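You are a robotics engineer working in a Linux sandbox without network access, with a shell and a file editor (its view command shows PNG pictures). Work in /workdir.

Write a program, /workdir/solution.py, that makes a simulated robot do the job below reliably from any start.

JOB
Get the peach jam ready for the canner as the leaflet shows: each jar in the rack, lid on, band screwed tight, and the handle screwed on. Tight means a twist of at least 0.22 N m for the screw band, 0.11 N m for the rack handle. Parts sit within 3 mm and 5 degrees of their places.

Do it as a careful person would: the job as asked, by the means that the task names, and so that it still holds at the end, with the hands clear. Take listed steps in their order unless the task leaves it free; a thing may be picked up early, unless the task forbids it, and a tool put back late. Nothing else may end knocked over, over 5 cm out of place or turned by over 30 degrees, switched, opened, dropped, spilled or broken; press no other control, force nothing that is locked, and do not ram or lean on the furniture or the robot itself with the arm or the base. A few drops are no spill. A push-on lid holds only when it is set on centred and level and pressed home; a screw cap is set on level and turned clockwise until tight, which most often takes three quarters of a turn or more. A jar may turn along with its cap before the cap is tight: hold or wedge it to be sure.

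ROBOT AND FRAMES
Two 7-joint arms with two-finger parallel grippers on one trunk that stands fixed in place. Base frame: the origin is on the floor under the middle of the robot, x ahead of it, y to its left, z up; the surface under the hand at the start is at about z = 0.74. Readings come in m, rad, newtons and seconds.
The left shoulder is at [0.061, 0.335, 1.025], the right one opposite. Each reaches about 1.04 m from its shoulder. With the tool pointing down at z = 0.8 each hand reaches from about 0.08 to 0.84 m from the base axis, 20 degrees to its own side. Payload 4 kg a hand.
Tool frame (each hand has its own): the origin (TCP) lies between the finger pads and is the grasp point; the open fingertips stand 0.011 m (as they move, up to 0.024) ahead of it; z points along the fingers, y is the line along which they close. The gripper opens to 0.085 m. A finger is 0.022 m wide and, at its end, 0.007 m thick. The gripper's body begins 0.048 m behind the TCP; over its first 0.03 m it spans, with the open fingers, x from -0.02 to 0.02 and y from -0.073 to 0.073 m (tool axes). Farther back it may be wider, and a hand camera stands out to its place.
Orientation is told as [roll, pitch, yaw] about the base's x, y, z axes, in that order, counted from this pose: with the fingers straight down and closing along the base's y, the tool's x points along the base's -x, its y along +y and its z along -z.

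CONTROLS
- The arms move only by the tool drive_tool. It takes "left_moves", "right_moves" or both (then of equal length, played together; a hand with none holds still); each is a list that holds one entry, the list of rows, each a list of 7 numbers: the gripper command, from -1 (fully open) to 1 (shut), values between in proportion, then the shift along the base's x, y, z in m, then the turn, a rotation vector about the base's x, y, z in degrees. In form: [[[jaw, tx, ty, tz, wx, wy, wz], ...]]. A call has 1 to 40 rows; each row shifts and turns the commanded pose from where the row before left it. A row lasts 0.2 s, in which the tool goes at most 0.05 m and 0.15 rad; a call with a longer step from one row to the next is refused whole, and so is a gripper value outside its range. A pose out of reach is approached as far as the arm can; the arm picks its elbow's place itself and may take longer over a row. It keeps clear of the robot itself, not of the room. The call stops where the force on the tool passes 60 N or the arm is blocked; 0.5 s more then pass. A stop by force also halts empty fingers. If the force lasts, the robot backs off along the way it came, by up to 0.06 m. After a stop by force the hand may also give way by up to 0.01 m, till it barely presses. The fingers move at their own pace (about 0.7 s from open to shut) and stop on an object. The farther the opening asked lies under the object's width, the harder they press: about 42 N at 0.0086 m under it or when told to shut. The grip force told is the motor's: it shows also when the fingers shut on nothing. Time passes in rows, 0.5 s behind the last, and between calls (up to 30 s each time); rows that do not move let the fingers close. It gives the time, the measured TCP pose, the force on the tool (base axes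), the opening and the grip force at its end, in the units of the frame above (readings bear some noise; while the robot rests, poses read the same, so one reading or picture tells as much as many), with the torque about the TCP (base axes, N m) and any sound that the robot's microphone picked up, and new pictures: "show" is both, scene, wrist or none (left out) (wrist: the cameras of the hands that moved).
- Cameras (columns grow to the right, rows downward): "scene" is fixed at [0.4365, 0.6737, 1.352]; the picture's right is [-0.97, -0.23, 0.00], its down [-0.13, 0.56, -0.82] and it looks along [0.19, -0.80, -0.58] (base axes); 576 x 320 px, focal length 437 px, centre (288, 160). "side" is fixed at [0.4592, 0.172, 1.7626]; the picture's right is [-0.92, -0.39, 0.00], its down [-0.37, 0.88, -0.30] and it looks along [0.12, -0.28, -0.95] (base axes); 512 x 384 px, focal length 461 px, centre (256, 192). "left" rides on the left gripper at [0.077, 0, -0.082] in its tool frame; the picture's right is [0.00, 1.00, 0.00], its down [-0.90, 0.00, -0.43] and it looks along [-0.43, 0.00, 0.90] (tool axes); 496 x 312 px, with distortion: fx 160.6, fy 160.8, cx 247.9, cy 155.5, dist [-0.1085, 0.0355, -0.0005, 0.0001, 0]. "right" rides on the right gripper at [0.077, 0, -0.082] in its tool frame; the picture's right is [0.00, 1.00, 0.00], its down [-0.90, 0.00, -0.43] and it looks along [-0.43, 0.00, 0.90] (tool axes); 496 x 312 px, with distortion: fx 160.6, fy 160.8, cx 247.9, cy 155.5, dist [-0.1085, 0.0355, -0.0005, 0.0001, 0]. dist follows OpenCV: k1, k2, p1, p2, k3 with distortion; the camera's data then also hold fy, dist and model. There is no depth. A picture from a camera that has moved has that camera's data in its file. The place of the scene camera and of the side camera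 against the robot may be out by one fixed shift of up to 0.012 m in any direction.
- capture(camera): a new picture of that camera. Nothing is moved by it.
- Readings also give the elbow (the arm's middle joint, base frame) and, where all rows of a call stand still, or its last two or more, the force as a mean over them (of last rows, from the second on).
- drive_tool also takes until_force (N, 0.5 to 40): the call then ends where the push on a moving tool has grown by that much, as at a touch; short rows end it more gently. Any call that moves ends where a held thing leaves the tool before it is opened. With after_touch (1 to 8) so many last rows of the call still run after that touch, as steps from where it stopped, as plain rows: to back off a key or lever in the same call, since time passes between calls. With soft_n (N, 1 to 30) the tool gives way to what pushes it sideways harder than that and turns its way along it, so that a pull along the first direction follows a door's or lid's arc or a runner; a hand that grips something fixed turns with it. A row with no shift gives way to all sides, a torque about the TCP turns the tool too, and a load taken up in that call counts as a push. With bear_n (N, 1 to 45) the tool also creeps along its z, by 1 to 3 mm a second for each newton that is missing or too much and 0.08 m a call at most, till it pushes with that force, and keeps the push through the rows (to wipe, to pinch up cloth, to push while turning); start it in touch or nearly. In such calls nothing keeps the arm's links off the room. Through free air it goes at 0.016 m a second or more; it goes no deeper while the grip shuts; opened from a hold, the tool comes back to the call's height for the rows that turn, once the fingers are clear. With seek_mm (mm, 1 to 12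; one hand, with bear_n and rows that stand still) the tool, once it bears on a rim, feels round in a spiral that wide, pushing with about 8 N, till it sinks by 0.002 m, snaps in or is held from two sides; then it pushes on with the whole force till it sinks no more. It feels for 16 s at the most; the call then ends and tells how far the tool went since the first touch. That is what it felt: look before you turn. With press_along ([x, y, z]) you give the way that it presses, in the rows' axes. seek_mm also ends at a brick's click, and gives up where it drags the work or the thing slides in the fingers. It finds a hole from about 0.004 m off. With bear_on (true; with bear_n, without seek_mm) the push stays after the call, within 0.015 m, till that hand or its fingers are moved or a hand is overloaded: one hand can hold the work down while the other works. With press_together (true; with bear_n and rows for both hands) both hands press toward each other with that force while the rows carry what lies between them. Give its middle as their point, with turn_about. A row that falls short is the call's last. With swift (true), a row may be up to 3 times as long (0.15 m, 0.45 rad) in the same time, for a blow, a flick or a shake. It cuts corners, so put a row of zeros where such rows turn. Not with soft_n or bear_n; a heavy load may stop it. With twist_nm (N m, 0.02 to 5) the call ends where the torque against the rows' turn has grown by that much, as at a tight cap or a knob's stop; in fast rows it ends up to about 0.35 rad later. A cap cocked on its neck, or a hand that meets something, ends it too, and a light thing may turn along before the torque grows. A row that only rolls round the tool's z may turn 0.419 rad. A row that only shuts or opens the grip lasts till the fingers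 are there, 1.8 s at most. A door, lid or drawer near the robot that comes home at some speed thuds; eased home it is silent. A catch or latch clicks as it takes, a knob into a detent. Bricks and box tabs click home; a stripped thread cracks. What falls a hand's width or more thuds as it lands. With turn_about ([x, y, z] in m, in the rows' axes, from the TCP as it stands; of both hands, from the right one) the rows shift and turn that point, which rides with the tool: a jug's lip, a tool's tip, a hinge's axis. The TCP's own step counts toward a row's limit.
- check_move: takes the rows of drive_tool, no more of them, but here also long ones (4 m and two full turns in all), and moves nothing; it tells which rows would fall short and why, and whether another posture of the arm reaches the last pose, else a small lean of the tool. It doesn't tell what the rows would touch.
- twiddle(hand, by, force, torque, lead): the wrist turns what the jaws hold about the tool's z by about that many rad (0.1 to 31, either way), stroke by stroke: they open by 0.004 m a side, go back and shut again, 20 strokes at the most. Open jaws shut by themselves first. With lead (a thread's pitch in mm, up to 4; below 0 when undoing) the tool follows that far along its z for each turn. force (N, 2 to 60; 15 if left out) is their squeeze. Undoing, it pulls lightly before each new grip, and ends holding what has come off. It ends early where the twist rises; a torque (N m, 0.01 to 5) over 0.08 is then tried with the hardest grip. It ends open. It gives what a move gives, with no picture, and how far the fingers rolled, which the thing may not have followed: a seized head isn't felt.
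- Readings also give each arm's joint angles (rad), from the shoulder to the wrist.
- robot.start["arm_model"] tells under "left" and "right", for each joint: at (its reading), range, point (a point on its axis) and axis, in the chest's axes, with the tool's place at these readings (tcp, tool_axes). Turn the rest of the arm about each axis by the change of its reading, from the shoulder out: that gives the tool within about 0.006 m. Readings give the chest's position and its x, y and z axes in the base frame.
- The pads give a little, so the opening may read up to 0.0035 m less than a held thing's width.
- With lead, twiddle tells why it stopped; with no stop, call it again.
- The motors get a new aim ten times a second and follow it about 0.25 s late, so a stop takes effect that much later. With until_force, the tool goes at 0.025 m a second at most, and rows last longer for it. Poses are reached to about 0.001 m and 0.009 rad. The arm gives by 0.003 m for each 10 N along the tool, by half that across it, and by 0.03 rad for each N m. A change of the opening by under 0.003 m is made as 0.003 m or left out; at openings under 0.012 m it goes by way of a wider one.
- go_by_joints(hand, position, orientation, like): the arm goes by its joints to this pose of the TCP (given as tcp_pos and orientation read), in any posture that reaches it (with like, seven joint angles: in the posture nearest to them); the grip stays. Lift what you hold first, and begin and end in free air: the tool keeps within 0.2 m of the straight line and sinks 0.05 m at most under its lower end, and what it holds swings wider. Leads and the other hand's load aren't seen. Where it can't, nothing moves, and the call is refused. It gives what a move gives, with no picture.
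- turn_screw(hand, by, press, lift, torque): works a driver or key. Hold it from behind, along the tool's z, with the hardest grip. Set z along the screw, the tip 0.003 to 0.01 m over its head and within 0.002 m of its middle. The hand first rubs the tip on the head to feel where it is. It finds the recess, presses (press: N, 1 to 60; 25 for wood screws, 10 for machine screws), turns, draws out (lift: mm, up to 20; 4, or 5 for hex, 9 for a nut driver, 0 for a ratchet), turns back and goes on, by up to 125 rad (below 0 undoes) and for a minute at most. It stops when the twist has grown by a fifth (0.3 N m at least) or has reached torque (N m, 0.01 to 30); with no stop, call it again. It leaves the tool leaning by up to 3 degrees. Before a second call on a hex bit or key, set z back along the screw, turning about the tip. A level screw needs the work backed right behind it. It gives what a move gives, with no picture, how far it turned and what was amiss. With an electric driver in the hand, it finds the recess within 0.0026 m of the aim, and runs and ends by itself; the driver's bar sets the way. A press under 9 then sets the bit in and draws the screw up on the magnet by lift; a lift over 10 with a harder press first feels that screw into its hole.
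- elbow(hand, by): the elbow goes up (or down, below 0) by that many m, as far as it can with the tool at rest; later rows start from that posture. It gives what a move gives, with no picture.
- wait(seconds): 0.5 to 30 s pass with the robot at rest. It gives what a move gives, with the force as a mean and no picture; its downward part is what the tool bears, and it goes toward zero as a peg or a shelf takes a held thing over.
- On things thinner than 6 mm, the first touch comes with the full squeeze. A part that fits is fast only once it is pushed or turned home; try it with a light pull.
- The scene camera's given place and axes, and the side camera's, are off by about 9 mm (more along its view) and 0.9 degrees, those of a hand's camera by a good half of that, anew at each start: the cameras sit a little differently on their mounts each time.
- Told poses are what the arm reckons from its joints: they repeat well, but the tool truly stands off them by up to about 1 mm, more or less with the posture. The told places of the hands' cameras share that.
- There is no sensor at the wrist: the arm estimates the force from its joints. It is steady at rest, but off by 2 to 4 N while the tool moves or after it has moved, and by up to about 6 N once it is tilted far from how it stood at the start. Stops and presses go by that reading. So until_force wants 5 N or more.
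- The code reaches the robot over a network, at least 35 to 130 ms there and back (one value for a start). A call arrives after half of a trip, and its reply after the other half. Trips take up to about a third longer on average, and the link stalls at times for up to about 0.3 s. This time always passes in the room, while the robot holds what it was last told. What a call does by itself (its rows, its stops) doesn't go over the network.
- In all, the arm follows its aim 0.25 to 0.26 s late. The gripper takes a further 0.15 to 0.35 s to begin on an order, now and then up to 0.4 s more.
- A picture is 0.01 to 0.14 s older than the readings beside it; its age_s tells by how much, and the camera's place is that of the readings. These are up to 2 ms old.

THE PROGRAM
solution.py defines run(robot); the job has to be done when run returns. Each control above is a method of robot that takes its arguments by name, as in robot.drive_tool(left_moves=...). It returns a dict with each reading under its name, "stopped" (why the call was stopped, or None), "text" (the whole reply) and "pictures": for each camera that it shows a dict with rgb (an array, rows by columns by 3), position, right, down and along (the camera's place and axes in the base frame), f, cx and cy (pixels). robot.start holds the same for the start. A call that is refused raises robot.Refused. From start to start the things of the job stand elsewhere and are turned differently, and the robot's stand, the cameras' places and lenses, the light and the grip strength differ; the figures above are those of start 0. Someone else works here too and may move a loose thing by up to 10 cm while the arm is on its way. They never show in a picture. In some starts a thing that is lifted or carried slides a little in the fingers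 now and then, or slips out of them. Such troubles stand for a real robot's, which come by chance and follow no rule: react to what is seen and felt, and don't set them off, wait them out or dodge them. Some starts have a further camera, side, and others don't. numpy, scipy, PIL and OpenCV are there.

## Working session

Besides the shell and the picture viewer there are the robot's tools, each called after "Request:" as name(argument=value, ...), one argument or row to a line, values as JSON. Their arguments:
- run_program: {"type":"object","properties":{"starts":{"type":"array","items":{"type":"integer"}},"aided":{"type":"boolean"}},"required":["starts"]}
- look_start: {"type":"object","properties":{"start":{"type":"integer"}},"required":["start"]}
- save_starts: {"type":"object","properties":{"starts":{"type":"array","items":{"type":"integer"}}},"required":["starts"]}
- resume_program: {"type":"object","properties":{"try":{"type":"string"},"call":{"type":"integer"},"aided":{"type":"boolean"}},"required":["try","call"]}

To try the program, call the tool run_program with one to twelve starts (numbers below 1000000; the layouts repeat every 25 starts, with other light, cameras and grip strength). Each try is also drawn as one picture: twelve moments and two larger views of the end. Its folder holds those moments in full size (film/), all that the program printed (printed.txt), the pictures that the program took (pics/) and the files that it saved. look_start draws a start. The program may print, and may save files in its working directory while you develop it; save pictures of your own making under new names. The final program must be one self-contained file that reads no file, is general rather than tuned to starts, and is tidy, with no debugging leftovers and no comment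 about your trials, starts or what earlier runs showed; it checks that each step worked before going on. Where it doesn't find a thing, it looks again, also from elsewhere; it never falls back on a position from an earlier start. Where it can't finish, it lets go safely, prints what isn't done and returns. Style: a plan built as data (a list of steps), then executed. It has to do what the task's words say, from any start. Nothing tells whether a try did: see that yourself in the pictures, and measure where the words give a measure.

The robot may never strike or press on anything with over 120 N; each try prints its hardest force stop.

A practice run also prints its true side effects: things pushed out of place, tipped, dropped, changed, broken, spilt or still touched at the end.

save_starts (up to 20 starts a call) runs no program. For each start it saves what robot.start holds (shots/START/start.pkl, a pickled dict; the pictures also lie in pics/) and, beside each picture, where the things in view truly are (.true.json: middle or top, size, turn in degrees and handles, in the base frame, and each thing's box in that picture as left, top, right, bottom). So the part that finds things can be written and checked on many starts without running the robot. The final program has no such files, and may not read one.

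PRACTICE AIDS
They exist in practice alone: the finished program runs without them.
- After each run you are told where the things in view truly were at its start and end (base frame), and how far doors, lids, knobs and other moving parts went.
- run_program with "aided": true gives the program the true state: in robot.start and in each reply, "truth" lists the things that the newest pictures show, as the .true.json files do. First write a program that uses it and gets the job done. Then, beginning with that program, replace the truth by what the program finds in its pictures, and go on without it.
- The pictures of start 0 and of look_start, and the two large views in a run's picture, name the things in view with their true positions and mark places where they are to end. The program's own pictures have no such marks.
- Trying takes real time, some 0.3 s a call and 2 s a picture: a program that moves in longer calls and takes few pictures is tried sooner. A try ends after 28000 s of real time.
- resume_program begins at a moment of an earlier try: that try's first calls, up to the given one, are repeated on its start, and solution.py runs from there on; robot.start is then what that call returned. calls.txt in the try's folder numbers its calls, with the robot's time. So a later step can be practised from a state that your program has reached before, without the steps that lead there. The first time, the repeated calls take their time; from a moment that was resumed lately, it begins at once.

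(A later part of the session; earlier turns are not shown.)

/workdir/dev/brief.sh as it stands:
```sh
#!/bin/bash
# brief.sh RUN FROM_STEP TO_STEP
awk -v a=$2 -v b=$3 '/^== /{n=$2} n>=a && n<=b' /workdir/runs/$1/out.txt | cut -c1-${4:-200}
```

Request:
run_program(
  starts=[4,5,6,8,9,11,12,14,16,17,20,21],
  aided=true,
)

```text
start 4: the program ran to its end; ended at 1025 s after 576 calls; force stops 0; side effects: none; picture: runs/027_start4/film.png
truly, at the start (base frame, m): small canning rack middle [0.668, 0.027, 0.757], turned -83.0 degrees; little peach jam jar middle [0.65, 0.295, 0.775], turned -90.0 degrees; flat canning lid middle [0.537, -0.172, 0.763], turned -90.0 degrees; little peach jam jar middle [0.65, 0.205, 0.775], turned -90.0 degrees; flat canning lid middle [0.537, -0.25, 0.763], turned -90.0 degrees; little peach jam jar middle [0.56, 0.295, 0.775], turned -90.0 degrees; flat canning lid middle [0.615, -0.172, 0.763], turned -90.0 degrees; little peach jam jar middle [0.56, 0.205, 0.775], turned -90.0 degrees; flat canning lid middle [0.615, -0.25, 0.763], turned -90.0 degrees; screw band middle [0.537, -0.328, 0.755], turned -90.0 degrees; screw band middle [0.783, -0.364, 0.747], turned 112.0 degrees; screw band middle [0.693, -0.172, 0.755], turned -90.0 degrees; screw band middle [0.693, -0.25, 0.755], turned -90.0 degrees; rack handle middle [0.758, -0.278, 0.758], turned 19.0 degrees; blue enamel jar tray middle [0.605, 0.25, 0.745], turned -90.0 degrees; lid drying board middle [0.615, -0.25, 0.753], turned -90.0 degrees
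truly, at the end (base frame, m): small canning rack middle [0.644, 0.027, 0.757], turned -83.0 degrees; little peach jam jar middle [0.608, -0.02, 0.78], turned 146.0 degrees; flat canning lid middle [0.691, -0.009, 0.811], turned 152.0 degrees; little peach jam jar middle [0.598, 0.063, 0.78], turned 154.0 degrees; flat canning lid middle [0.681, 0.073, 0.811], turned 152.0 degrees; little peach jam jar middle [0.692, -0.009, 0.78], turned 154.0 degrees; flat canning lid middle [0.598, 0.063, 0.811], turned 155.0 degrees; little peach jam jar middle [0.681, 0.073, 0.78], turned 155.0 degrees; flat canning lid middle [0.608, -0.02, 0.811], turned 145.0 degrees; screw band middle [0.681, 0.073, 0.807], turned -4.0 degrees; screw band middle [0.608, -0.02, 0.807], turned 164.0 degrees; screw band middle [0.598, 0.063, 0.807], turned -27.0 degrees; screw band middle [0.692, -0.009, 0.807], turned -30.0 degrees; rack handle middle [0.644, 0.027, 0.818], turned 128.0 degrees; lid middle [0.6, 0.71, 1.01], turned 90.0 degrees; water bottle middle [0.6, 0.71, 0.906], turned 90.0 degrees
The jars are ready for the canner.

start 5: the program ran to its end; ended at 1641 s after 1124 calls; force stops 0; side effects: none; picture: runs/027_start5/film.png
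truly, at the start (base frame, m): small canning rack middle [0.599, -0.017, 0.757], turned -91.0 degrees; little peach jam jar middle [0.591, 0.249, 0.775], turned -88.0 degrees; flat canning lid middle [0.487, -0.222, 0.763], turned -90.0 degrees; little peach jam jar middle [0.594, 0.159, 0.775], turned -88.0 degrees; flat canning lid middle [0.487, -0.3, 0.763], turned -90.0 degrees; little peach jam jar middle [0.5, 0.246, 0.775], turned -88.0 degrees; flat canning lid middle [0.565, -0.222, 0.763], turned -90.0 degrees; little peach jam jar middle [0.503, 0.155, 0.775], turned -88.0 degrees; flat canning lid middle [0.565, -0.3, 0.763], turned -90.0 degrees; screw band middle [0.448, -0.475, 0.747], turned 1.0 degrees; screw band middle [0.565, -0.378, 0.755], turned -90.0 degrees; screw band middle [0.643, -0.222, 0.755], turned -90.0 degrees; screw band middle [0.643, -0.3, 0.755], turned -90.0 degrees; rack handle middle [0.71, -0.364, 0.757], turned 18.0 degrees; lid drying board middle [0.565, -0.3, 0.753], turned -90.0 degrees; blue enamel jar tray middle [0.547, 0.202, 0.745], turned -88.0 degrees
truly, at the end (base frame, m): small canning rack middle [0.607, -0.013, 0.757], turned -91.0 degrees; little peach jam jar middle [0.567, 0.03, 0.78], turned 160.0 degrees; flat canning lid middle [0.649, -0.055, 0.811], turned 156.0 degrees; little peach jam jar middle [0.565, -0.054, 0.78], turned -130.0 degrees; flat canning lid middle [0.65, 0.029, 0.811], turned 158.0 degrees; little peach jam jar middle [0.649, 0.029, 0.78], turned 158.0 degrees; flat canning lid middle [0.567, 0.029, 0.811], turned 153.0 degrees; little peach jam jar middle [0.648, -0.055, 0.78], turned 129.0 degrees; flat canning lid middle [0.566, -0.054, 0.811], turned -163.0 degrees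; screw band middle [0.649, 0.029, 0.807], turned 70.0 degrees; screw band middle [0.648, -0.055, 0.807], turned -28.0 degrees; screw band middle [0.566, -0.053, 0.807], turned -153.0 degrees; screw band middle [0.567, 0.03, 0.807], turned 3.0 degrees; rack handle middle [0.577, -0.358, 0.761], turned -64.0 degrees; water bottle middle [0.55, 0.66, 0.906], turned 90.0 degrees; lid drying board middle [0.565, -0.3, 0.753], turned -90.0 degrees
Trouble in 'set the far left band on its jar': the band is not between the fingers.
Trouble in 'lay the handle ready': the handle has slipped from the right hand.
Trouble in 'tighten the near right band': the band does not get tight.
Trouble in 'tighten the near right band': the band does not get tight.
Trouble in 'tighten the near right band': the band does not get tight.
Trouble in 'tighten the near right band': the band does not get tight.
Trouble in 'tighten the near right band': the band does not get tight.
Not done: tighten the near right band; tighten the near left band; tighten the far left band; screw the handle on.

start 6: the program ran to its end; ended at 1071 s after 618 calls; force stops 0; side effects: none; picture: runs/027_start6/film.png
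truly, at the start (base frame, m): small canning rack middle [0.719, 0.029, 0.757], turned -87.0 degrees; little peach jam jar middle [0.696, 0.292, 0.775], turned -93.0 degrees; flat canning lid middle [0.587, -0.172, 0.763], turned -90.0 degrees; little peach jam jar middle [0.691, 0.201, 0.775], turned -93.0 degrees; flat canning lid middle [0.587, -0.25, 0.763], turned -90.0 degrees; little peach jam jar middle [0.606, 0.297, 0.775], turned -93.0 degrees; flat canning lid middle [0.665, -0.172, 0.763], turned -90.0 degrees; little peach jam jar middle [0.6, 0.207, 0.775], turned -93.0 degrees; flat canning lid middle [0.665, -0.25, 0.763], turned -90.0 degrees; screw band middle [0.51, -0.287, 0.747], turned 114.0 degrees; screw band middle [0.739, -0.34, 0.755], turned -116.0 degrees; screw band middle [0.743, -0.172, 0.755], turned -90.0 degrees; screw band middle [0.743, -0.25, 0.755], turned -90.0 degrees; rack handle middle [0.888, -0.328, 0.753], turned 144.0 degrees; lid drying board middle [0.665, -0.25, 0.753], turned -90.0 degrees; blue enamel jar tray middle [0.648, 0.249, 0.745], turned -93.0 degrees
truly, at the end (base frame, m): small canning rack middle [0.685, 0.033, 0.757], turned -97.0 degrees; little peach jam jar middle [0.639, -0.004, 0.78], turned 144.0 degrees; flat canning lid middle [0.721, -0.013, 0.811], turned 157.0 degrees; little peach jam jar middle [0.647, 0.081, 0.78], turned 141.0 degrees; flat canning lid middle [0.73, 0.071, 0.811], turned 151.0 degrees; little peach jam jar middle [0.721, -0.012, 0.78], turned 73.0 degrees; flat canning lid middle [0.639, -0.004, 0.811], turned 146.0 degrees; little peach jam jar middle [0.731, 0.071, 0.78], turned 156.0 degrees; flat canning lid middle [0.647, 0.08, 0.811], turned 144.0 degrees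; screw band middle [0.731, 0.071, 0.807], turned 168.0 degrees; screw band middle [0.721, -0.012, 0.807], turned -24.0 degrees; screw band middle [0.647, 0.081, 0.807], turned -29.0 degrees; screw band middle [0.639, -0.004, 0.807], turned -39.0 degrees; rack handle middle [0.685, 0.033, 0.818], turned 168.0 degrees; water bottle middle [0.65, 0.71, 0.906], turned 90.0 degrees; pill dish middle [0.37, 0.73, 0.81], turned 0.0 degrees
The jars are ready for the canner.

start 8: the program ran to its end; ended at 1338 s after 720 calls; force stops 0; side effects: none; picture: runs/027_start8/film.png
truly, at the start (base frame, m): small canning rack middle [0.672, 0.112, 0.757], turned -93.0 degrees; little peach jam jar middle [0.65, 0.395, 0.775], turned -90.0 degrees; flat canning lid middle [0.537, -0.072, 0.763], turned -90.0 degrees; little peach jam jar middle [0.65, 0.305, 0.775], turned -90.0 degrees; flat canning lid middle [0.537, -0.15, 0.763], turned -90.0 degrees; little peach jam jar middle [0.56, 0.395, 0.775], turned -90.0 degrees; flat canning lid middle [0.615, -0.072, 0.763], turned -90.0 degrees; little peach jam jar middle [0.56, 0.305, 0.775], turned -90.0 degrees; flat canning lid middle [0.615, -0.15, 0.763], turned -90.0 degrees; screw band middle [0.493, -0.306, 0.747], turned -175.0 degrees; screw band middle [0.781, -0.258, 0.747], turned 159.0 degrees; screw band middle [0.693, -0.072, 0.755], turned -90.0 degrees; screw band middle [0.693, -0.15, 0.755], turned -90.0 degrees; rack handle middle [0.616, -0.246, 0.758], turned -112.0 degrees; lid drying board middle [0.615, -0.15, 0.753], turned -90.0 degrees; blue enamel jar tray middle [0.605, 0.35, 0.745], turned -90.0 degrees
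truly, at the end (base frame, m): small canning rack middle [0.642, 0.116, 0.757], turned -103.0 degrees; little peach jam jar middle [0.593, 0.084, 0.78], turned 151.0 degrees; flat canning lid middle [0.672, 0.066, 0.811], turned 142.0 degrees; little peach jam jar middle [0.609, 0.166, 0.78], turned 143.0 degrees; flat canning lid middle [0.692, 0.148, 0.811], turned 159.0 degrees; little peach jam jar middle [0.673, 0.066, 0.78], turned 145.0 degrees; flat canning lid middle [0.592, 0.084, 0.811], turned 148.0 degrees; little peach jam jar middle [0.691, 0.148, 0.78], turned 150.0 degrees; flat canning lid middle [0.609, 0.166, 0.811], turned 152.0 degrees; screw band middle [0.691, 0.148, 0.807], turned -121.0 degrees; screw band middle [0.593, 0.084, 0.807], turned -147.0 degrees; screw band middle [0.609, 0.166, 0.807], turned -43.0 degrees; screw band middle [0.673, 0.066, 0.807], turned -42.0 degrees; rack handle middle [0.642, 0.116, 0.818], turned 134.0 degrees; blue enamel jar tray middle [0.605, 0.35, 0.745], turned -90.0 degrees; water bottle middle [0.6, 0.81, 0.906], turned 90.0 degrees
Trouble in 'set the far right band on its jar': the fingers met something on their way round the band.
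Trouble in 'set the far right band on its jar': the band has slipped from the right hand.
Trouble in 'set the near left band on its jar': the band has slipped from the right hand.
The jars are ready for the canner.

start 9: the program ran to its end; ended at 1050 s after 562 calls; force stops 0; side effects: none; picture: runs/027_start9/film.png
truly, at the start (base frame, m): small canning rack middle [0.698, 0.113, 0.757], turned -90.0 degrees; little peach jam jar middle [0.683, 0.399, 0.775], turned -81.0 degrees; flat canning lid middle [0.602, -0.066, 0.763], turned -92.0 degrees; little peach jam jar middle [0.697, 0.309, 0.775], turned -81.0 degrees; flat canning lid middle [0.599, -0.144, 0.763], turned -92.0 degrees; little peach jam jar middle [0.593, 0.386, 0.775], turned -81.0 degrees; flat canning lid middle [0.68, -0.069, 0.763], turned -92.0 degrees; little peach jam jar middle [0.607, 0.296, 0.775], turned -81.0 degrees; flat canning lid middle [0.677, -0.147, 0.763], turned -92.0 degrees; screw band middle [0.664, -0.319, 0.747], turned -103.0 degrees; screw band middle [0.674, -0.225, 0.755], turned -92.0 degrees; screw band middle [0.758, -0.072, 0.755], turned -92.0 degrees; screw band middle [0.755, -0.15, 0.755], turned -92.0 degrees; rack handle middle [0.758, -0.268, 0.758], turned -102.0 degrees; blue enamel jar tray middle [0.645, 0.348, 0.745], turned -81.0 degrees; lid drying board middle [0.677, -0.147, 0.753], turned -92.0 degrees
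truly, at the end (base frame, m): small canning rack middle [0.668, 0.112, 0.757], turned -90.0 degrees; little peach jam jar middle [0.627, 0.154, 0.78], turned 160.0 degrees; flat canning lid middle [0.71, 0.07, 0.811], turned 148.0 degrees; little peach jam jar middle [0.626, 0.071, 0.78], turned 157.0 degrees; flat canning lid middle [0.712, 0.153, 0.811], turned 148.0 degrees; little peach jam jar middle [0.711, 0.153, 0.78], turned 160.0 degrees; flat canning lid middle [0.626, 0.071, 0.811], turned 146.0 degrees; little peach jam jar middle [0.71, 0.07, 0.78], turned 158.0 degrees; flat canning lid middle [0.627, 0.154, 0.811], turned 149.0 degrees; screw band middle [0.711, 0.153, 0.807], turned -49.0 degrees; screw band middle [0.71, 0.07, 0.807], turned 3.0 degrees; screw band middle [0.626, 0.071, 0.807], turned -37.0 degrees; screw band middle [0.627, 0.154, 0.807], turned -36.0 degrees; rack handle middle [0.668, 0.112, 0.818], turned 121.0 degrees; blue enamel jar tray middle [0.645, 0.348, 0.745], turned -81.0 degrees; water bottle middle [0.65, 0.81, 0.906], turned 90.0 degrees
The jars are ready for the canner.

start 11: the program ran to its end; ended at 732 s after 374 calls; force stops 0; side effects: none; picture: runs/027_start11/film.png
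truly, at the start (base frame, m): small canning rack middle [0.716, 0.145, 0.757], turned -94.0 degrees; little peach jam jar middle [0.683, 0.449, 0.775], turned -85.0 degrees; flat canning lid middle [0.587, -0.022, 0.763], turned -90.0 degrees; little peach jam jar middle [0.691, 0.358, 0.775], turned -85.0 degrees; flat canning lid middle [0.587, -0.1, 0.763], turned -90.0 degrees; little peach jam jar middle [0.593, 0.441, 0.775], turned -85.0 degrees; flat canning lid middle [0.665, -0.022, 0.763], turned -90.0 degrees; little peach jam jar middle [0.601, 0.35, 0.775], turned -85.0 degrees; flat canning lid middle [0.665, -0.1, 0.763], turned -90.0 degrees; screw band middle [0.498, -0.169, 0.747], turned 68.0 degrees; screw band middle [0.665, -0.178, 0.755], turned -90.0 degrees; screw band middle [0.743, -0.022, 0.755], turned -90.0 degrees; screw band middle [0.743, -0.1, 0.755], turned -90.0 degrees; rack handle middle [0.742, -0.199, 0.757], turned -126.0 degrees; lid drying board middle [0.665, -0.1, 0.753], turned -90.0 degrees; blue enamel jar tray middle [0.642, 0.4, 0.745], turned -85.0 degrees
truly, at the end (base frame, m): small canning rack middle [0.62, 0.144, 0.757], turned -94.0 degrees; little peach jam jar middle [0.582, 0.19, 0.78], turned -85.0 degrees; flat canning lid middle [0.587, -0.022, 0.763], turned -90.0 degrees; little peach jam jar middle [0.575, 0.106, 0.78], turned -85.0 degrees; flat canning lid middle [0.587, -0.1, 0.763], turned -90.0 degrees; little peach jam jar middle [0.666, 0.184, 0.78], turned -85.0 degrees; flat canning lid middle [0.665, -0.022, 0.763], turned -90.0 degrees; little peach jam jar middle [0.659, 0.101, 0.78], turned -55.0 degrees; flat canning lid middle [0.665, -0.1, 0.763], turned -90.0 degrees; screw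 band middle [0.498, -0.169, 0.747], turned 68.0 degrees; screw band middle [0.665, -0.178, 0.755], turned -90.0 degrees; screw band middle [0.743, -0.022, 0.755], turned -90.0 degrees; screw band middle [0.743, -0.1, 0.755], turned -90.0 degrees; rack handle middle [0.741, -0.198, 0.757], turned 159.0 degrees; blue enamel jar tray middle [0.642, 0.4, 0.745], turned -85.0 degrees; lid middle [0.65, 0.86, 1.01], turned 90.0 degrees
Trouble in 'check the left hand's camera': the views of the rack do not agree.
Trouble in 'set the far left lid in its place': the fingers met something on their way round the lid.
Trouble in 'set the far left lid in its place': the fingers met something on their way round the lid.
Trouble in 'set the far left lid in its place': the fingers met something on their way round the lid.
Trouble in 'set the far left lid in its place': the fingers met something on their way round the lid.
Trouble in 'set the far left lid in its place': the fingers met something on their way round the lid.
Not done: set the far left lid in its place; set the far right lid in its place; set the near left lid in its place; set the near right lid in its place; set the far left band on its jar; screw the far left band down; set the far right band on its jar; screw the far right band down; set the near left band on its jar; screw the near left band down; set the near right band on its jar; screw the near right band down; lay the handle ready; tighten the far right band; tighten the near right band; tighten the near left band; tighten the far left band; screw the handle on.

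start 12: the program ran to its end; ended at 486 s after 321 calls; force stops 0; side effects: none; picture: runs/027_start12/film.png
truly, at the start (base frame, m): small canning rack middle [0.646, -0.017, 0.757], turned -87.0 degrees; little peach jam jar middle [0.65, 0.245, 0.775], turned -90.0 degrees; flat canning lid middle [0.537, -0.222, 0.763], turned -90.0 degrees; little peach jam jar middle [0.65, 0.155, 0.775], turned -90.0 degrees; flat canning lid middle [0.537, -0.3, 0.763], turned -90.0 degrees; little peach jam jar middle [0.56, 0.245, 0.775], turned -90.0 degrees; flat canning lid middle [0.615, -0.222, 0.763], turned -90.0 degrees; little peach jam jar middle [0.56, 0.155, 0.775], turned -90.0 degrees; flat canning lid middle [0.615, -0.3, 0.763], turned -90.0 degrees; screw band middle [0.526, -0.484, 0.747], turned 79.0 degrees; screw band middle [0.782, -0.342, 0.747], turned 24.0 degrees; screw band middle [0.693, -0.222, 0.755], turned -90.0 degrees; screw band middle [0.693, -0.3, 0.755], turned -90.0 degrees; rack handle middle [0.602, -0.406, 0.761], turned -104.0 degrees; blue enamel jar tray middle [0.605, 0.2, 0.745], turned -90.0 degrees; lid drying board middle [0.615, -0.3, 0.753], turned -90.0 degrees
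truly, at the end (base frame, m): small canning rack middle [0.63, -0.018, 0.757], turned -86.0 degrees; little peach jam jar middle [0.591, -0.062, 0.78], turned -91.0 degrees; flat canning lid middle [0.67, 0.027, 0.811], turned -91.0 degrees; little peach jam jar middle [0.587, 0.022, 0.78], turned -90.0 degrees; flat canning lid middle [0.675, -0.057, 0.811], turned -90.0 degrees; little peach jam jar middle [0.67, 0.028, 0.78], turned -90.0 degrees; flat canning lid middle [0.586, 0.022, 0.811], turned -90.0 degrees; little peach jam jar middle [0.674, -0.057, 0.78], turned -120.0 degrees; flat canning lid middle [0.591, -0.063, 0.811], turned -91.0 degrees; screw band middle [0.526, -0.484, 0.747], turned 79.0 degrees; screw band middle [0.782, -0.342, 0.747], turned 24.0 degrees; screw band middle [0.693, -0.222, 0.755], turned -90.0 degrees; screw band middle [0.693, -0.3, 0.755], turned -90.0 degrees; rack handle middle [0.602, -0.406, 0.761], turned -104.0 degrees; lid middle [0.6, 0.66, 1.01], turned 90.0 degrees; water bottle middle [0.6, 0.66, 0.906], turned 90.0 degrees
Trouble in 'set the far left band on its jar': the band is not where it was.
Trouble in 'set the far left band on its jar': the band is not where it was.
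Trouble in 'set the far left band on its jar': the band is not where it was.
Trouble in 'set the far left band on its jar': the band is not where it was.
Trouble in 'set the far left band on its jar': the band is not where it was.
Not done: set the far left band on its jar; screw the far left band down; set the far right band on its jar; screw the far right band down; set the near left band on its jar; screw the near left band down; set the near right band on its jar; screw the near right band down; lay the handle ready; tighten the far right band; tighten the near right band; tighten the near left band; tighten the far left band; screw the handle on.

start 14: the program ran to its end; ended at 1036 s after 582 calls; force stops 0; side effects: none; picture: runs/027_start14/film.png
truly, at the start (base frame, m): small canning rack middle [0.697, 0.127, 0.757], turned -86.0 degrees; little peach jam jar middle [0.7, 0.395, 0.775], turned -90.0 degrees; flat canning lid middle [0.587, -0.072, 0.763], turned -90.0 degrees; little peach jam jar middle [0.7, 0.305, 0.775], turned -90.0 degrees; flat canning lid middle [0.587, -0.15, 0.763], turned -90.0 degrees; little peach jam jar middle [0.61, 0.395, 0.775], turned -90.0 degrees; flat canning lid middle [0.665, -0.072, 0.763], turned -90.0 degrees; little peach jam jar middle [0.61, 0.305, 0.775], turned -90.0 degrees; flat canning lid middle [0.665, -0.15, 0.763], turned -90.0 degrees; screw band middle [0.505, -0.243, 0.747], turned 86.0 degrees; screw band middle [0.665, -0.228, 0.755], turned -90.0 degrees; screw band middle [0.743, -0.072, 0.755], turned -90.0 degrees; screw band middle [0.747, -0.16, 0.755], turned -157.0 degrees; rack handle middle [0.82, -0.249, 0.753], turned -9.0 degrees; lid drying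 board middle [0.665, -0.15, 0.753], turned -90.0 degrees; blue enamel jar tray middle [0.655, 0.35, 0.745], turned -90.0 degrees
truly, at the end (base frame, m): small canning rack middle [0.666, 0.127, 0.757], turned -88.0 degrees; little peach jam jar middle [0.622, 0.167, 0.78], turned 148.0 degrees; flat canning lid middle [0.71, 0.086, 0.811], turned 149.0 degrees; little peach jam jar middle [0.626, 0.084, 0.78], turned 147.0 degrees; flat canning lid middle [0.708, 0.17, 0.811], turned 149.0 degrees; little peach jam jar middle [0.708, 0.17, 0.78], turned 150.0 degrees; flat canning lid middle [0.622, 0.167, 0.811], turned 147.0 degrees; little peach jam jar middle [0.71, 0.086, 0.78], turned 148.0 degrees; flat canning lid middle [0.626, 0.084, 0.811], turned 147.0 degrees; screw band middle [0.708, 0.17, 0.807], turned 141.0 degrees; screw band middle [0.71, 0.086, 0.807], turned -36.0 degrees; screw band middle [0.622, 0.167, 0.807], turned -38.0 degrees; screw band middle [0.626, 0.084, 0.807], turned -106.0 degrees; rack handle middle [0.666, 0.127, 0.818], turned -149.0 degrees; blue enamel jar tray middle [0.655, 0.35, 0.745], turned -90.0 degrees; lid middle [0.65, 0.81, 1.01], turned 90.0 degrees
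The jars are ready for the canner.

start 16: the program ran to its end; ended at 1037 s after 641 calls; force stops 0; side effects: none; picture: runs/027_start16/film.png
truly, at the start (base frame, m): small canning rack middle [0.664, 0.126, 0.757], turned -96.0 degrees; little peach jam jar middle [0.65, 0.395, 0.775], turned -90.0 degrees; flat canning lid middle [0.537, -0.072, 0.763], turned -90.0 degrees; little peach jam jar middle [0.65, 0.305, 0.775], turned -90.0 degrees; flat canning lid middle [0.537, -0.15, 0.763], turned -90.0 degrees; little peach jam jar middle [0.56, 0.395, 0.775], turned -90.0 degrees; flat canning lid middle [0.615, -0.072, 0.763], turned -90.0 degrees; little peach jam jar middle [0.56, 0.305, 0.775], turned -90.0 degrees; flat canning lid middle [0.615, -0.15, 0.763], turned -90.0 degrees; screw band middle [0.56, -0.333, 0.747], turned -81.0 degrees; screw band middle [0.781, -0.231, 0.747], turned -160.0 degrees; screw band middle [0.693, -0.072, 0.755], turned -90.0 degrees; screw band middle [0.693, -0.15, 0.755], turned -90.0 degrees; rack handle middle [0.693, -0.228, 0.805], turned -90.0 degrees; lid drying board middle [0.615, -0.15, 0.753], turned -90.0 degrees; blue enamel jar tray middle [0.605, 0.35, 0.745], turned -90.0 degrees
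truly, at the end (base frame, m): small canning rack middle [0.635, 0.126, 0.757], turned -94.0 degrees; little peach jam jar middle [0.596, 0.171, 0.78], turned 151.0 degrees; flat canning lid middle [0.681, 0.164, 0.811], turned 153.0 degrees; little peach jam jar middle [0.59, 0.088, 0.78], turned 153.0 degrees; flat canning lid middle [0.673, 0.081, 0.811], turned 151.0 degrees; little peach jam jar middle [0.681, 0.165, 0.78], turned 154.0 degrees; flat canning lid middle [0.596, 0.171, 0.811], turned 150.0 degrees; little peach jam jar middle [0.674, 0.081, 0.78], turned 152.0 degrees; flat canning lid middle [0.59, 0.088, 0.811], turned 152.0 degrees; screw band middle [0.681, 0.165, 0.807], turned -23.0 degrees; screw band middle [0.59, 0.088, 0.807], turned -104.0 degrees; screw band middle [0.596, 0.171, 0.807], turned -34.0 degrees; screw band middle [0.674, 0.081, 0.807], turned 6.0 degrees; rack handle middle [0.693, -0.228, 0.805], turned -90.0 degrees; blue enamel jar tray middle [0.605, 0.35, 0.745], turned -90.0 degrees; lid middle [0.6, 0.81, 1.01], turned 90.0 degrees
Trouble in 'screw the handle on': the right hand does not get to its pose.
Trouble in 'screw the handle on': the right hand does not get to its pose.
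Trouble in 'screw the handle on': the right hand does not get to its pose.
Trouble in 'screw the handle on': the right hand does not get to its pose.
Trouble in 'screw the handle on': the right hand does not get to its pose.
Not done: screw the handle on.

start 17: the program ran to its end; ended at 1096 s after 626 calls; force stops 0; side effects: none; picture: runs/027_start17/film.png
truly, at the start (base frame, m): small canning rack middle [0.706, -0.042, 0.757], turned -78.0 degrees; little peach jam jar middle [0.7, 0.243, 0.775], turned -90.0 degrees; flat canning lid middle [0.616, -0.237, 0.763], turned -89.0 degrees; little peach jam jar middle [0.7, 0.152, 0.775], turned -90.0 degrees; flat canning lid middle [0.617, -0.315, 0.763], turned -89.0 degrees; little peach jam jar middle [0.609, 0.243, 0.775], turned -90.0 degrees; flat canning lid middle [0.694, -0.236, 0.763], turned -89.0 degrees; little peach jam jar middle [0.609, 0.152, 0.775], turned -90.0 degrees; flat canning lid middle [0.695, -0.314, 0.763], turned -89.0 degrees; screw band middle [0.618, -0.393, 0.755], turned -89.0 degrees; screw band middle [0.696, -0.392, 0.755], turned -89.0 degrees; screw band middle [0.772, -0.235, 0.755], turned -89.0 degrees; screw band middle [0.773, -0.313, 0.755], turned -89.0 degrees; rack handle middle [0.759, -0.409, 0.758], turned -86.0 degrees; lid drying board middle [0.695, -0.314, 0.753], turned -89.0 degrees; blue enamel jar tray middle [0.655, 0.198, 0.745], turned -90.0 degrees
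truly, at the end (base frame, m): small canning rack middle [0.67, -0.037, 0.757], turned -86.0 degrees; little peach jam jar middle [0.631, -0.081, 0.78], turned 177.0 degrees; flat canning lid middle [0.708, 0.009, 0.811], turned 148.0 degrees; little peach jam jar middle [0.625, 0.001, 0.78], turned 149.0 degrees; flat canning lid middle [0.715, -0.075, 0.811], turned 145.0 degrees; little peach jam jar middle [0.708, 0.009, 0.78], turned 150.0 degrees; flat canning lid middle [0.624, 0.001, 0.811], turned 148.0 degrees; little peach jam jar middle [0.715, -0.074, 0.78], turned 105.0 degrees; flat canning lid middle [0.631, -0.082, 0.811], turned 139.0 degrees; screw band middle [0.708, 0.009, 0.807], turned -16.0 degrees; screw band middle [0.715, -0.074, 0.807], turned -40.0 degrees; screw band middle [0.625, 0.001, 0.807], turned -35.0 degrees; screw band middle [0.631, -0.081, 0.807], turned -22.0 degrees; rack handle middle [0.67, -0.037, 0.818], turned 150.0 degrees; pill dish middle [0.37, 0.68, 0.81], turned 0.0 degrees; lid drying board middle [0.695, -0.314, 0.753], turned -89.0 degrees
Trouble in 'set the far right jar in its place': the jar does not sit in its place.
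The jars are ready for the canner.

start 20: the program ran to its end; ended at 1070 s after 600 calls; force stops 0; side effects: none; picture: runs/027_start20/film.png
truly, at the start (base frame, m): small canning rack middle [0.694, 0.035, 0.757], turned -89.0 degrees; little peach jam jar middle [0.7, 0.295, 0.775], turned -90.0 degrees; flat canning lid middle [0.587, -0.172, 0.763], turned -90.0 degrees; little peach jam jar middle [0.7, 0.205, 0.775], turned -90.0 degrees; flat canning lid middle [0.587, -0.25, 0.763], turned -90.0 degrees; little peach jam jar middle [0.61, 0.295, 0.775], turned -90.0 degrees; flat canning lid middle [0.665, -0.172, 0.763], turned -90.0 degrees; little peach jam jar middle [0.61, 0.205, 0.775], turned -90.0 degrees; flat canning lid middle [0.665, -0.25, 0.763], turned -90.0 degrees; screw band middle [0.618, -0.433, 0.747], turned 147.0 degrees; screw band middle [0.665, -0.328, 0.755], turned -90.0 degrees; screw band middle [0.743, -0.172, 0.755], turned -90.0 degrees; screw band middle [0.83, -0.262, 0.747], turned 103.0 degrees; rack handle middle [0.673, -0.113, 0.758], turned -169.0 degrees; blue enamel jar tray middle [0.655, 0.25, 0.745], turned -90.0 degrees; lid drying board middle [0.665, -0.25, 0.753], turned -90.0 degrees
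truly, at the end (base frame, m): small canning rack middle [0.615, 0.042, 0.757], turned -94.0 degrees; little peach jam jar middle [0.575, 0.087, 0.78], turned 151.0 degrees; flat canning lid middle [0.659, 0.081, 0.811], turned 151.0 degrees; little peach jam jar middle [0.57, 0.003, 0.78], turned 158.0 degrees; flat canning lid middle [0.654, -0.002, 0.811], turned 148.0 degrees; little peach jam jar middle [0.654, -0.002, 0.78], turned 119.0 degrees; flat canning lid middle [0.575, 0.086, 0.811], turned 150.0 degrees; little peach jam jar middle [0.659, 0.081, 0.78], turned 152.0 degrees; flat canning lid middle [0.57, 0.004, 0.811], turned 156.0 degrees; screw band middle [0.659, 0.081, 0.807], turned -156.0 degrees; screw band middle [0.654, -0.002, 0.807], turned -36.0 degrees; screw band middle [0.575, 0.087, 0.807], turned -34.0 degrees; screw band middle [0.57, 0.003, 0.807], turned 166.0 degrees; rack handle middle [0.615, 0.042, 0.818], turned 157.0 degrees; water bottle middle [0.65, 0.71, 0.906], turned 90.0 degrees; pill dish middle [0.37, 0.73, 0.81], turned 0.0 degrees
Trouble in 'check the left hand's camera': the views of the rack do not agree.
The jars are ready for the canner.

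start 21: the program ran to its end; ended at 1305 s after 736 calls; force stops 0; side effects: none; picture: runs/027_start21/film.png
truly, at the start (base frame, m): small canning rack middle [0.595, 0.015, 0.757], turned -90.0 degrees; little peach jam jar middle [0.6, 0.295, 0.775], turned -90.0 degrees; flat canning lid middle [0.487, -0.172, 0.763], turned -90.0 degrees; little peach jam jar middle [0.6, 0.205, 0.775], turned -90.0 degrees; flat canning lid middle [0.487, -0.25, 0.763], turned -90.0 degrees; little peach jam jar middle [0.51, 0.295, 0.775], turned -90.0 degrees; flat canning lid middle [0.565, -0.172, 0.763], turned -90.0 degrees; little peach jam jar middle [0.51, 0.205, 0.775], turned -90.0 degrees; flat canning lid middle [0.565, -0.25, 0.763], turned -90.0 degrees; screw band middle [0.441, -0.431, 0.747], turned -124.0 degrees; screw band middle [0.721, -0.351, 0.747], turned 162.0 degrees; screw band middle [0.643, -0.172, 0.755], turned -90.0 degrees; screw band middle [0.643, -0.25, 0.755], turned -90.0 degrees; rack handle middle [0.713, -0.115, 0.753], turned 19.0 degrees; blue enamel jar tray middle [0.555, 0.25, 0.745], turned -90.0 degrees; lid drying board middle [0.565, -0.25, 0.753], turned -90.0 degrees
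truly, at the end (base frame, m): small canning rack middle [0.599, 0.018, 0.757], turned -92.0 degrees; little peach jam jar middle [0.557, -0.023, 0.78], turned 155.0 degrees; flat canning lid middle [0.641, -0.026, 0.811], turned 150.0 degrees; little peach jam jar middle [0.559, 0.061, 0.78], turned 148.0 degrees; flat canning lid middle [0.642, 0.058, 0.811], turned 150.0 degrees; little peach jam jar middle [0.643, 0.058, 0.78], turned 151.0 degrees; flat canning lid middle [0.559, 0.061, 0.811], turned 154.0 degrees; little peach jam jar middle [0.641, -0.026, 0.78], turned 132.0 degrees; flat canning lid middle [0.557, -0.024, 0.811], turned 154.0 degrees; screw band middle [0.643, 0.058, 0.807], turned -68.0 degrees; screw band middle [0.557, -0.023, 0.807], turned -134.0 degrees; screw band middle [0.641, -0.026, 0.807], turned -33.0 degrees; screw band middle [0.559, 0.061, 0.807], turned -39.0 degrees; rack handle middle [0.599, 0.018, 0.818], turned 126.0 degrees; water bottle middle [0.55, 0.71, 0.906], turned 90.0 degrees; blue enamel jar tray middle [0.555, 0.25, 0.745], turned -90.0 degrees
Trouble in 'set the far left lid in its place': the fingers met something on their way round the lid.
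Trouble in 'set the far left lid in its place': the fingers met something on their way round the lid.
Trouble in 'set the near left band on its jar': the band does not go down into its place.
The jars are ready for the canner.
```

```bash
cd /workdir && grep -h -c . runs/027_*/out.txt | tr '\n' ' '; echo; grep -l KEYS runs/027_*/out.txt; grep -h KEYS runs/027_start4/out.txt | head -1; echo ---11; dev/brief.sh 027_start11 0 6 220; dev/brief.sh 027_start11 11 11 220 | head -30
```

```text
95 118 184 226 196 190 226 182 253 186 235 180 
---11
== 0 take the left hand aside call 0 t 0.0 cpu 0
== 1 take the right hand aside call 2 t 8.1 cpu 0
== 2 find the rack call 4 t 15.1 cpu 0
== 3 check the left hand's camera call 6 t 18.5 cpu 1
TROUBLE call 16 the views of the rack do not agree [('calibrate', 1364), ('fit_mount', 914)]
     left t 33.1 [0.6119 0.2162 0.8709] [199.8 -35.1  -0.1] F [-0.5 -0.8 -1.5] T [ 0.15 -0.27  0.13] w 0.0852 0.0 j [ 0.9  0.7  0.8  1.9 -0.3  0.2 -0.5]
     rack #6 shift [-97.4 -0.5] -0.3 err [-0.7 3.6]
     survey board None leaflet True missing [0, 0, 0, 0] b[495.4 -170.4] j[683.0 451.3] j[693.5 361.5] h[770.5 -157.9] b[737.2 -104.5] b[660.0 -181.9] j[603.6 358.6] b[740.7 -28.3] j[589.4 443.5] l[663.0 -19.8] l[587.5 -
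== 4 check the right hand's camera call 51 t 106.8 cpu 30
== 5 find the parts call 62 t 132.1 cpu 34
     survey board None leaflet True missing [0, 0, 0, 0] b[498.1 -165.8] j[682.7 451.1] b[664.2 -180.0] h[774.0 -149.6] j[690.5 360.6] b[744.8 -22.0] j[600.3 354.1] b[745.2 -96.5] j[590.7 442.3] l[581.2 -102.3] l[664.1 -
== 6 draw the rack within reach call 91 t 206.8 cpu 62
== 11 set the far left lid in its place call 180 t 319.1 cpu 72
     measure pick #57 lid 0.76 shift [2.2 0.1 0.0] err [-3.6 -2.2 -21.0] lean 0/0
     feel reach_round short [3.0] right [-170.  -17.    0.] F [-1.5 -0.4  6.1] w 0.0655
TROUBLE call 186 the fingers met something on their way round the lid [('fill', 1609), ('pick', 1517), ('reach_round', 1451)]
     right t 332.9 [ 0.577  -0.1025  0.7675] [-169.8  -17.2    0. ] F [-1.5 -0.4  6.1] T [0.06 0.09 0.08] w 0.0655 1.2 j [ 0.6  0.8  0.2  1.8 -0.2  0.3 -0.1]
     rack #58 shift [-0.0 0.1] 0.0 err [-0.8 2.5]
     measure review #59 jar 0.92 shift [0.9 0.0 0.0] err [-0.8 1.8 0.0] lean 0/0
     measure review #59 lid 0.64 NONE, prior err [-0.7 207.8 48.0] lean 0/0
     measure review #60 jar 0.92 shift [0.8 -0.4 0.0] err [-0.9 1.4 0.0] lean 0/0
     measure review #60 lid 0.62 NONE, prior err [-0.7 207.8 48.0] lean 0/0
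     review ['jar'] []
     survey board None leaflet True missing [0, 0, 0, 0] b[498.2 -166.0] b[664.4 -180.2] h[773.8 -149.9] b[744.2 -26.2] b[745.3 -96.1] l[581.3 -102.7] l[663.9 -108.9] l[663.5 -26.9] l[661.8 -88.2]
     measure pick #73 lid 0.76 shift [1.7 1.2 0.0] err [-3.9 -1.5 -21.0] lean 0/0
     feel reach_round short [3.3] right [-180.  -17.   -0.] F [0.  0.4 5.6] w 0.0655
TROUBLE call 232 the fingers met something on their way round the lid [('fill', 1609), ('pick', 1517), ('reach_round', 1451)]
     right t 433.4 [ 0.578  -0.1015  0.7678] [-180.1  -17.3   -0.2] F [0.  0.4 5.6] T [-0.26 -0.09 -0.01] w 0.0655 0.9 j [ 0.6  0.8  0.2  1.7  0.   0.4 -0.5]
     rack #74 shift [-0.2 -0.5] -0.1 err [-1.0 2.1]
     measure review #75 jar 0.91 shift [0.0 -0.1 0.0] err [-0.9 1.2 0.0] lean 0/0
     measure review #75 lid 0.62 NONE, prior err [0.1 207.3 48.0] lean 0/0
     measure review #76 jar 0.92 shift [-0.1 0.2 0.0] err [-1.0 1.4 0.0] lean 0/0
     measure review #76 lid 0.43 NONE, prior err [0.1 207.3 48.0] lean 0/0
     review ['jar'] []
     survey board None leaflet True missing [0, 0, 0, 0] b[498.6 -165.2] b[664.3 -180.3] h[773.6 -149.7] b[744.7 -22.2] b[745.2 -96.1] l[581.2 -102.8] l[664.0 -108.9] l[581.8 -19.7] l[663.3 -27.0]
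     measure pick #89 lid 0.69 shift [1.7 1.8 0.0] err [-4.1 -1.0 -21.0] lean 0/0
     feel reach_round short [3.1] right [-180.  -17.   -0.] F [-0.2 -0.3  4.1] w 0.0655
TROUBLE call 278 the fingers met something on their way round the lid [('fill', 1609), ('pick', 1517), ('reach_round', 1451)]
     right t 528.8 [ 0.5778 -0.1007  0.7676] [-179.8  -17.1   -0.1] F [-0.2 -0.3  4.1] T [0.22 0.13 0.09] w 0.0655 0.9 j [ 0.5  0.8  0.1  1.7  0.2  0.4 -0.7]
     rack #90 shift [0.3 0.2] 0.1 err [-0.7 2.2]
     measure review #91 jar 0.91 shift [-0.0 -0.3 0.0] err [-0.9 1.4 0.0] lean 0/0
     measure review #91 lid 0.63 NONE, prior err [0.2 207.7 48.0] lean 0/0
```

```bash
cd /workdir && echo ---12; dev/brief.sh 027_start12 5 5 260; dev/brief.sh 027_start12 15 15 220 | head -20; echo ---16;  dev/brief.sh 027_start16 28 28 260 | head -24
```

```text
---12
== 5 find the parts call 27 t 58.9 cpu 9
     survey board [ 0.6149 -0.3004  0.753 ] leaflet True missing [0, 0, 0, 0] b[525.9 -484.0] b[692.4 -300.2] j[650.6 244.3] l[614.9 -222.4] b[693.1 -222.9] j[650.3 154.6] b[782.4 -343.0] h[545.5 -399.7] l[615.2 -301.8] l[537.2 -222.3] j[559.7 152.8] l[538.5 -
== 15 set the far left band on its jar call 231 t 326.1 cpu 45
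     measure pick #59 band 0.85 NONE, prior err [-0.1 0.0 0.0] lean 0/0
TROUBLE call 233 the band is not where it was [('fill', 1609), ('pick', 1507)]
     right t 330.3 [ 0.5235 -0.4846  0.8275] [-169.9   -9.     0.1] F [ 0.1 -0.3 -0.3] T [-0.04 -0.04  0.11] w 0.0712 0.0 j [-0.2  0.6  0.3  1.8 -0.5  0.6  1. ]
     measure review #61 jar 0.67 NONE, prior err [-0.5 -0.7 0.0] lean 0/0
     measure review #61 lid 0.75 shift [0.6 0.3 0.0] err [0.1 0.9 -0.0] lean 0/0
     measure review #61 band 0.56 NONE, prior err [-23.5 249.6 59.0] lean 0/0
     measure review #62 jar 0.64 NONE, prior err [-0.5 -0.7 0.0] lean 0/0
     measure review #62 lid 0.51 shift [0.8 0.6 0.0] err [0.3 1.1 -0.0] lean 0/0
     measure review #62 band 0.52 NONE, prior err [-23.5 249.6 59.0] lean 0/0
     review ['jar', 'lid'] []
     survey board [ 0.6146 -0.3004  0.753 ] leaflet True missing [0, 0, 0, 0] b[525.1 -484.2] b[692.5 -300.4] b[692.5 -222.5] b[781.6 -342.9] h[544.1 -401.5]
     measure pick #67 band 0.88 NONE, prior err [-0.9 -0.2 0.0] lean 0/0
TROUBLE call 254 the band is not where it was [('fill', 1609), ('pick', 1507)]
     right t 369.8 [ 0.5221 -0.484   0.8266] [-179.9   -9.     0. ] F [-1.4  0.   0.5] T [-0.01 -0.26  0.16] w 0.0712 0.0 j [-0.2  0.6  0.3  1.8 -0.4  0.6  0.7]
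     measure review #69 jar 0.68 NONE, prior err [-1.1 -0.4 0.0] lean 0/0
     measure review #69 lid 0.67 shift [1.0 -0.7 0.0] err [0.5 0.5 -0.0] lean 0/0
     measure review #69 band 0.54 NONE, prior err [-23.4 250.2 59.0] lean 0/0
     measure review #70 jar 0.65 NONE, prior err [-1.1 -0.4 0.0] lean 0/0
     measure review #70 lid 0.49 shift [0.6 -0.7 0.0] err [0.1 0.5 -0.0] lean 0/0
---16
== 28 screw the handle on call 528 t 851.9 cpu 60
     measure locate_handle #89 handle 0.95 shift [-0.5 -0.5 0.0] err [-0.3 -0.0 0.0] lean 0/0
     locate_handle see_handle #89 handle  shift [-0.5 -0.5 0.0] err [-0.3 -0.0 0.0] lean 0/0
   ! 534 right hand out of reach, approached as far as the arm can: row 9 (row 9: joint 7 at its end (1 is at the shoulder); short by 0.001 m and 0.105 rad)
   ! 535 right hand out of reach, approached as far as the arm can: row 1 (row 1: joint 7 at its end (1 is at the shoulder); short by 0.004 m and 0.122 rad)
   ! 536 right hand out of reach, approached as far as the arm can: row 1 (row 1: joint 7 at its end (1 is at the shoulder); short by 0.004 m and 0.122 rad)
   ! 537 right hand out of reach, approached as far as the arm can: row 1 (row 1: joint 7 at its end (1 is at the shoulder); short by 0.004 m and 0.122 rad)
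   ! 538 right hand out of reach, approached as far as the arm can: row 1 (row 1: joint 7 at its end (1 is at the shoulder); short by 0.004 m and 0.122 rad)
   ! 539 right hand out of reach, approached as far as the arm can: row 1 (row 1: joint 7 at its end (1 is at the shoulder); short by 0.004 m and 0.122 rad)
     exact travel right [1.1 -10.4 73.7]117.5 [1.1 -10.4 73.7]117.5 [1.1 -10.4 73.7]117.5 [1.1 -10.4 73.7]117.5 [1.1 -10.4 73.7]117.5 j [-0.3  1.4 -2.   1.2 -1.5 -2.   3.1]
TROUBLE call 539 the right hand does not get to its pose [('screw_handle', 1960), ('mount_handle', 1925), ('take_handle', 1884), ('travel', 1296)]
     right t 872.1 [ 0.639  -0.2237  0.9353] [-132.5   -3.9   -0.1] F [ 0.1  1.3 -1.5] T [-0.25 -0.11  0.14] w 0.02 0.0 j [-0.3  1.4 -2.   1.2 -1.5 -2.   3.1]
   ! 542 right hand out of reach, approached as far as the arm can: row 1 (row 1: joint 7 at its end (1 is at the shoulder); short by 0.018 m and 0.0 rad)
     survey board [ 0.6161 -0.1506  0.753 ] leaflet True missing [0, 0, 0, 0] h[693.2 -227.9]
     measure locate_handle #96 handle 0.97 shift [-0.5 -0.1 0.0] err [-0.3 0.0 0.0] lean 0/0
     locate_handle see_handle #96 handle  shift [-0.5 -0.1 0.0] err [-0.3 0.0 0.0] lean 0/0
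   ! 561 right hand out of reach, approached as far as the arm can: row 9 (row 9: joint 6, 7 at its end (1 is at the shoulder); short by 0.002 m and 0.105 rad)
   ! 562 right hand out of reach, approached as far as the arm can: row 1 (row 1: joint 6, 7 at its end (1 is at the shoulder); short by 0.004 m and 0.122 rad)
   ! 563 right hand out of reach, approached as far as the arm can: row 1 (row 1: joint 6, 7 at its end (1 is at the shoulder); short by 0.004 m and 0.122 rad)
   ! 564 right hand out of reach, approached as far as the arm can: row 1 (row 1: joint 6, 7 at its end (1 is at the shoulder); short by 0.004 m and 0.122 rad)
   ! 565 right hand out of reach, approached as far as the arm can: row 1 (row 1: joint 6, 7 at its end (1 is at the shoulder); short by 0.004 m and 0.122 rad)
   ! 566 right hand out of reach, approached as far as the arm can: row 1 (row 1: joint 6, 7 at its end (1 is at the shoulder); short by 0.004 m and 0.122 rad)
     exact travel right [0.2 -10.7 73.2]117.6 [0.2 -10.7 73.2]117.6 [0.2 -10.7 73.1]117.7 [0.2 -10.7 73.2]117.7 [0.2 -10.7 73.2]117.7 j [-0.3  1.4 -2.1  1.2 -1.5 -2.   3.1]
TROUBLE call 566 the right hand does not get to its pose [('screw_handle', 1960), ('mount_handle', 1925), ('take_handle', 1884), ('travel', 1296)]
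```

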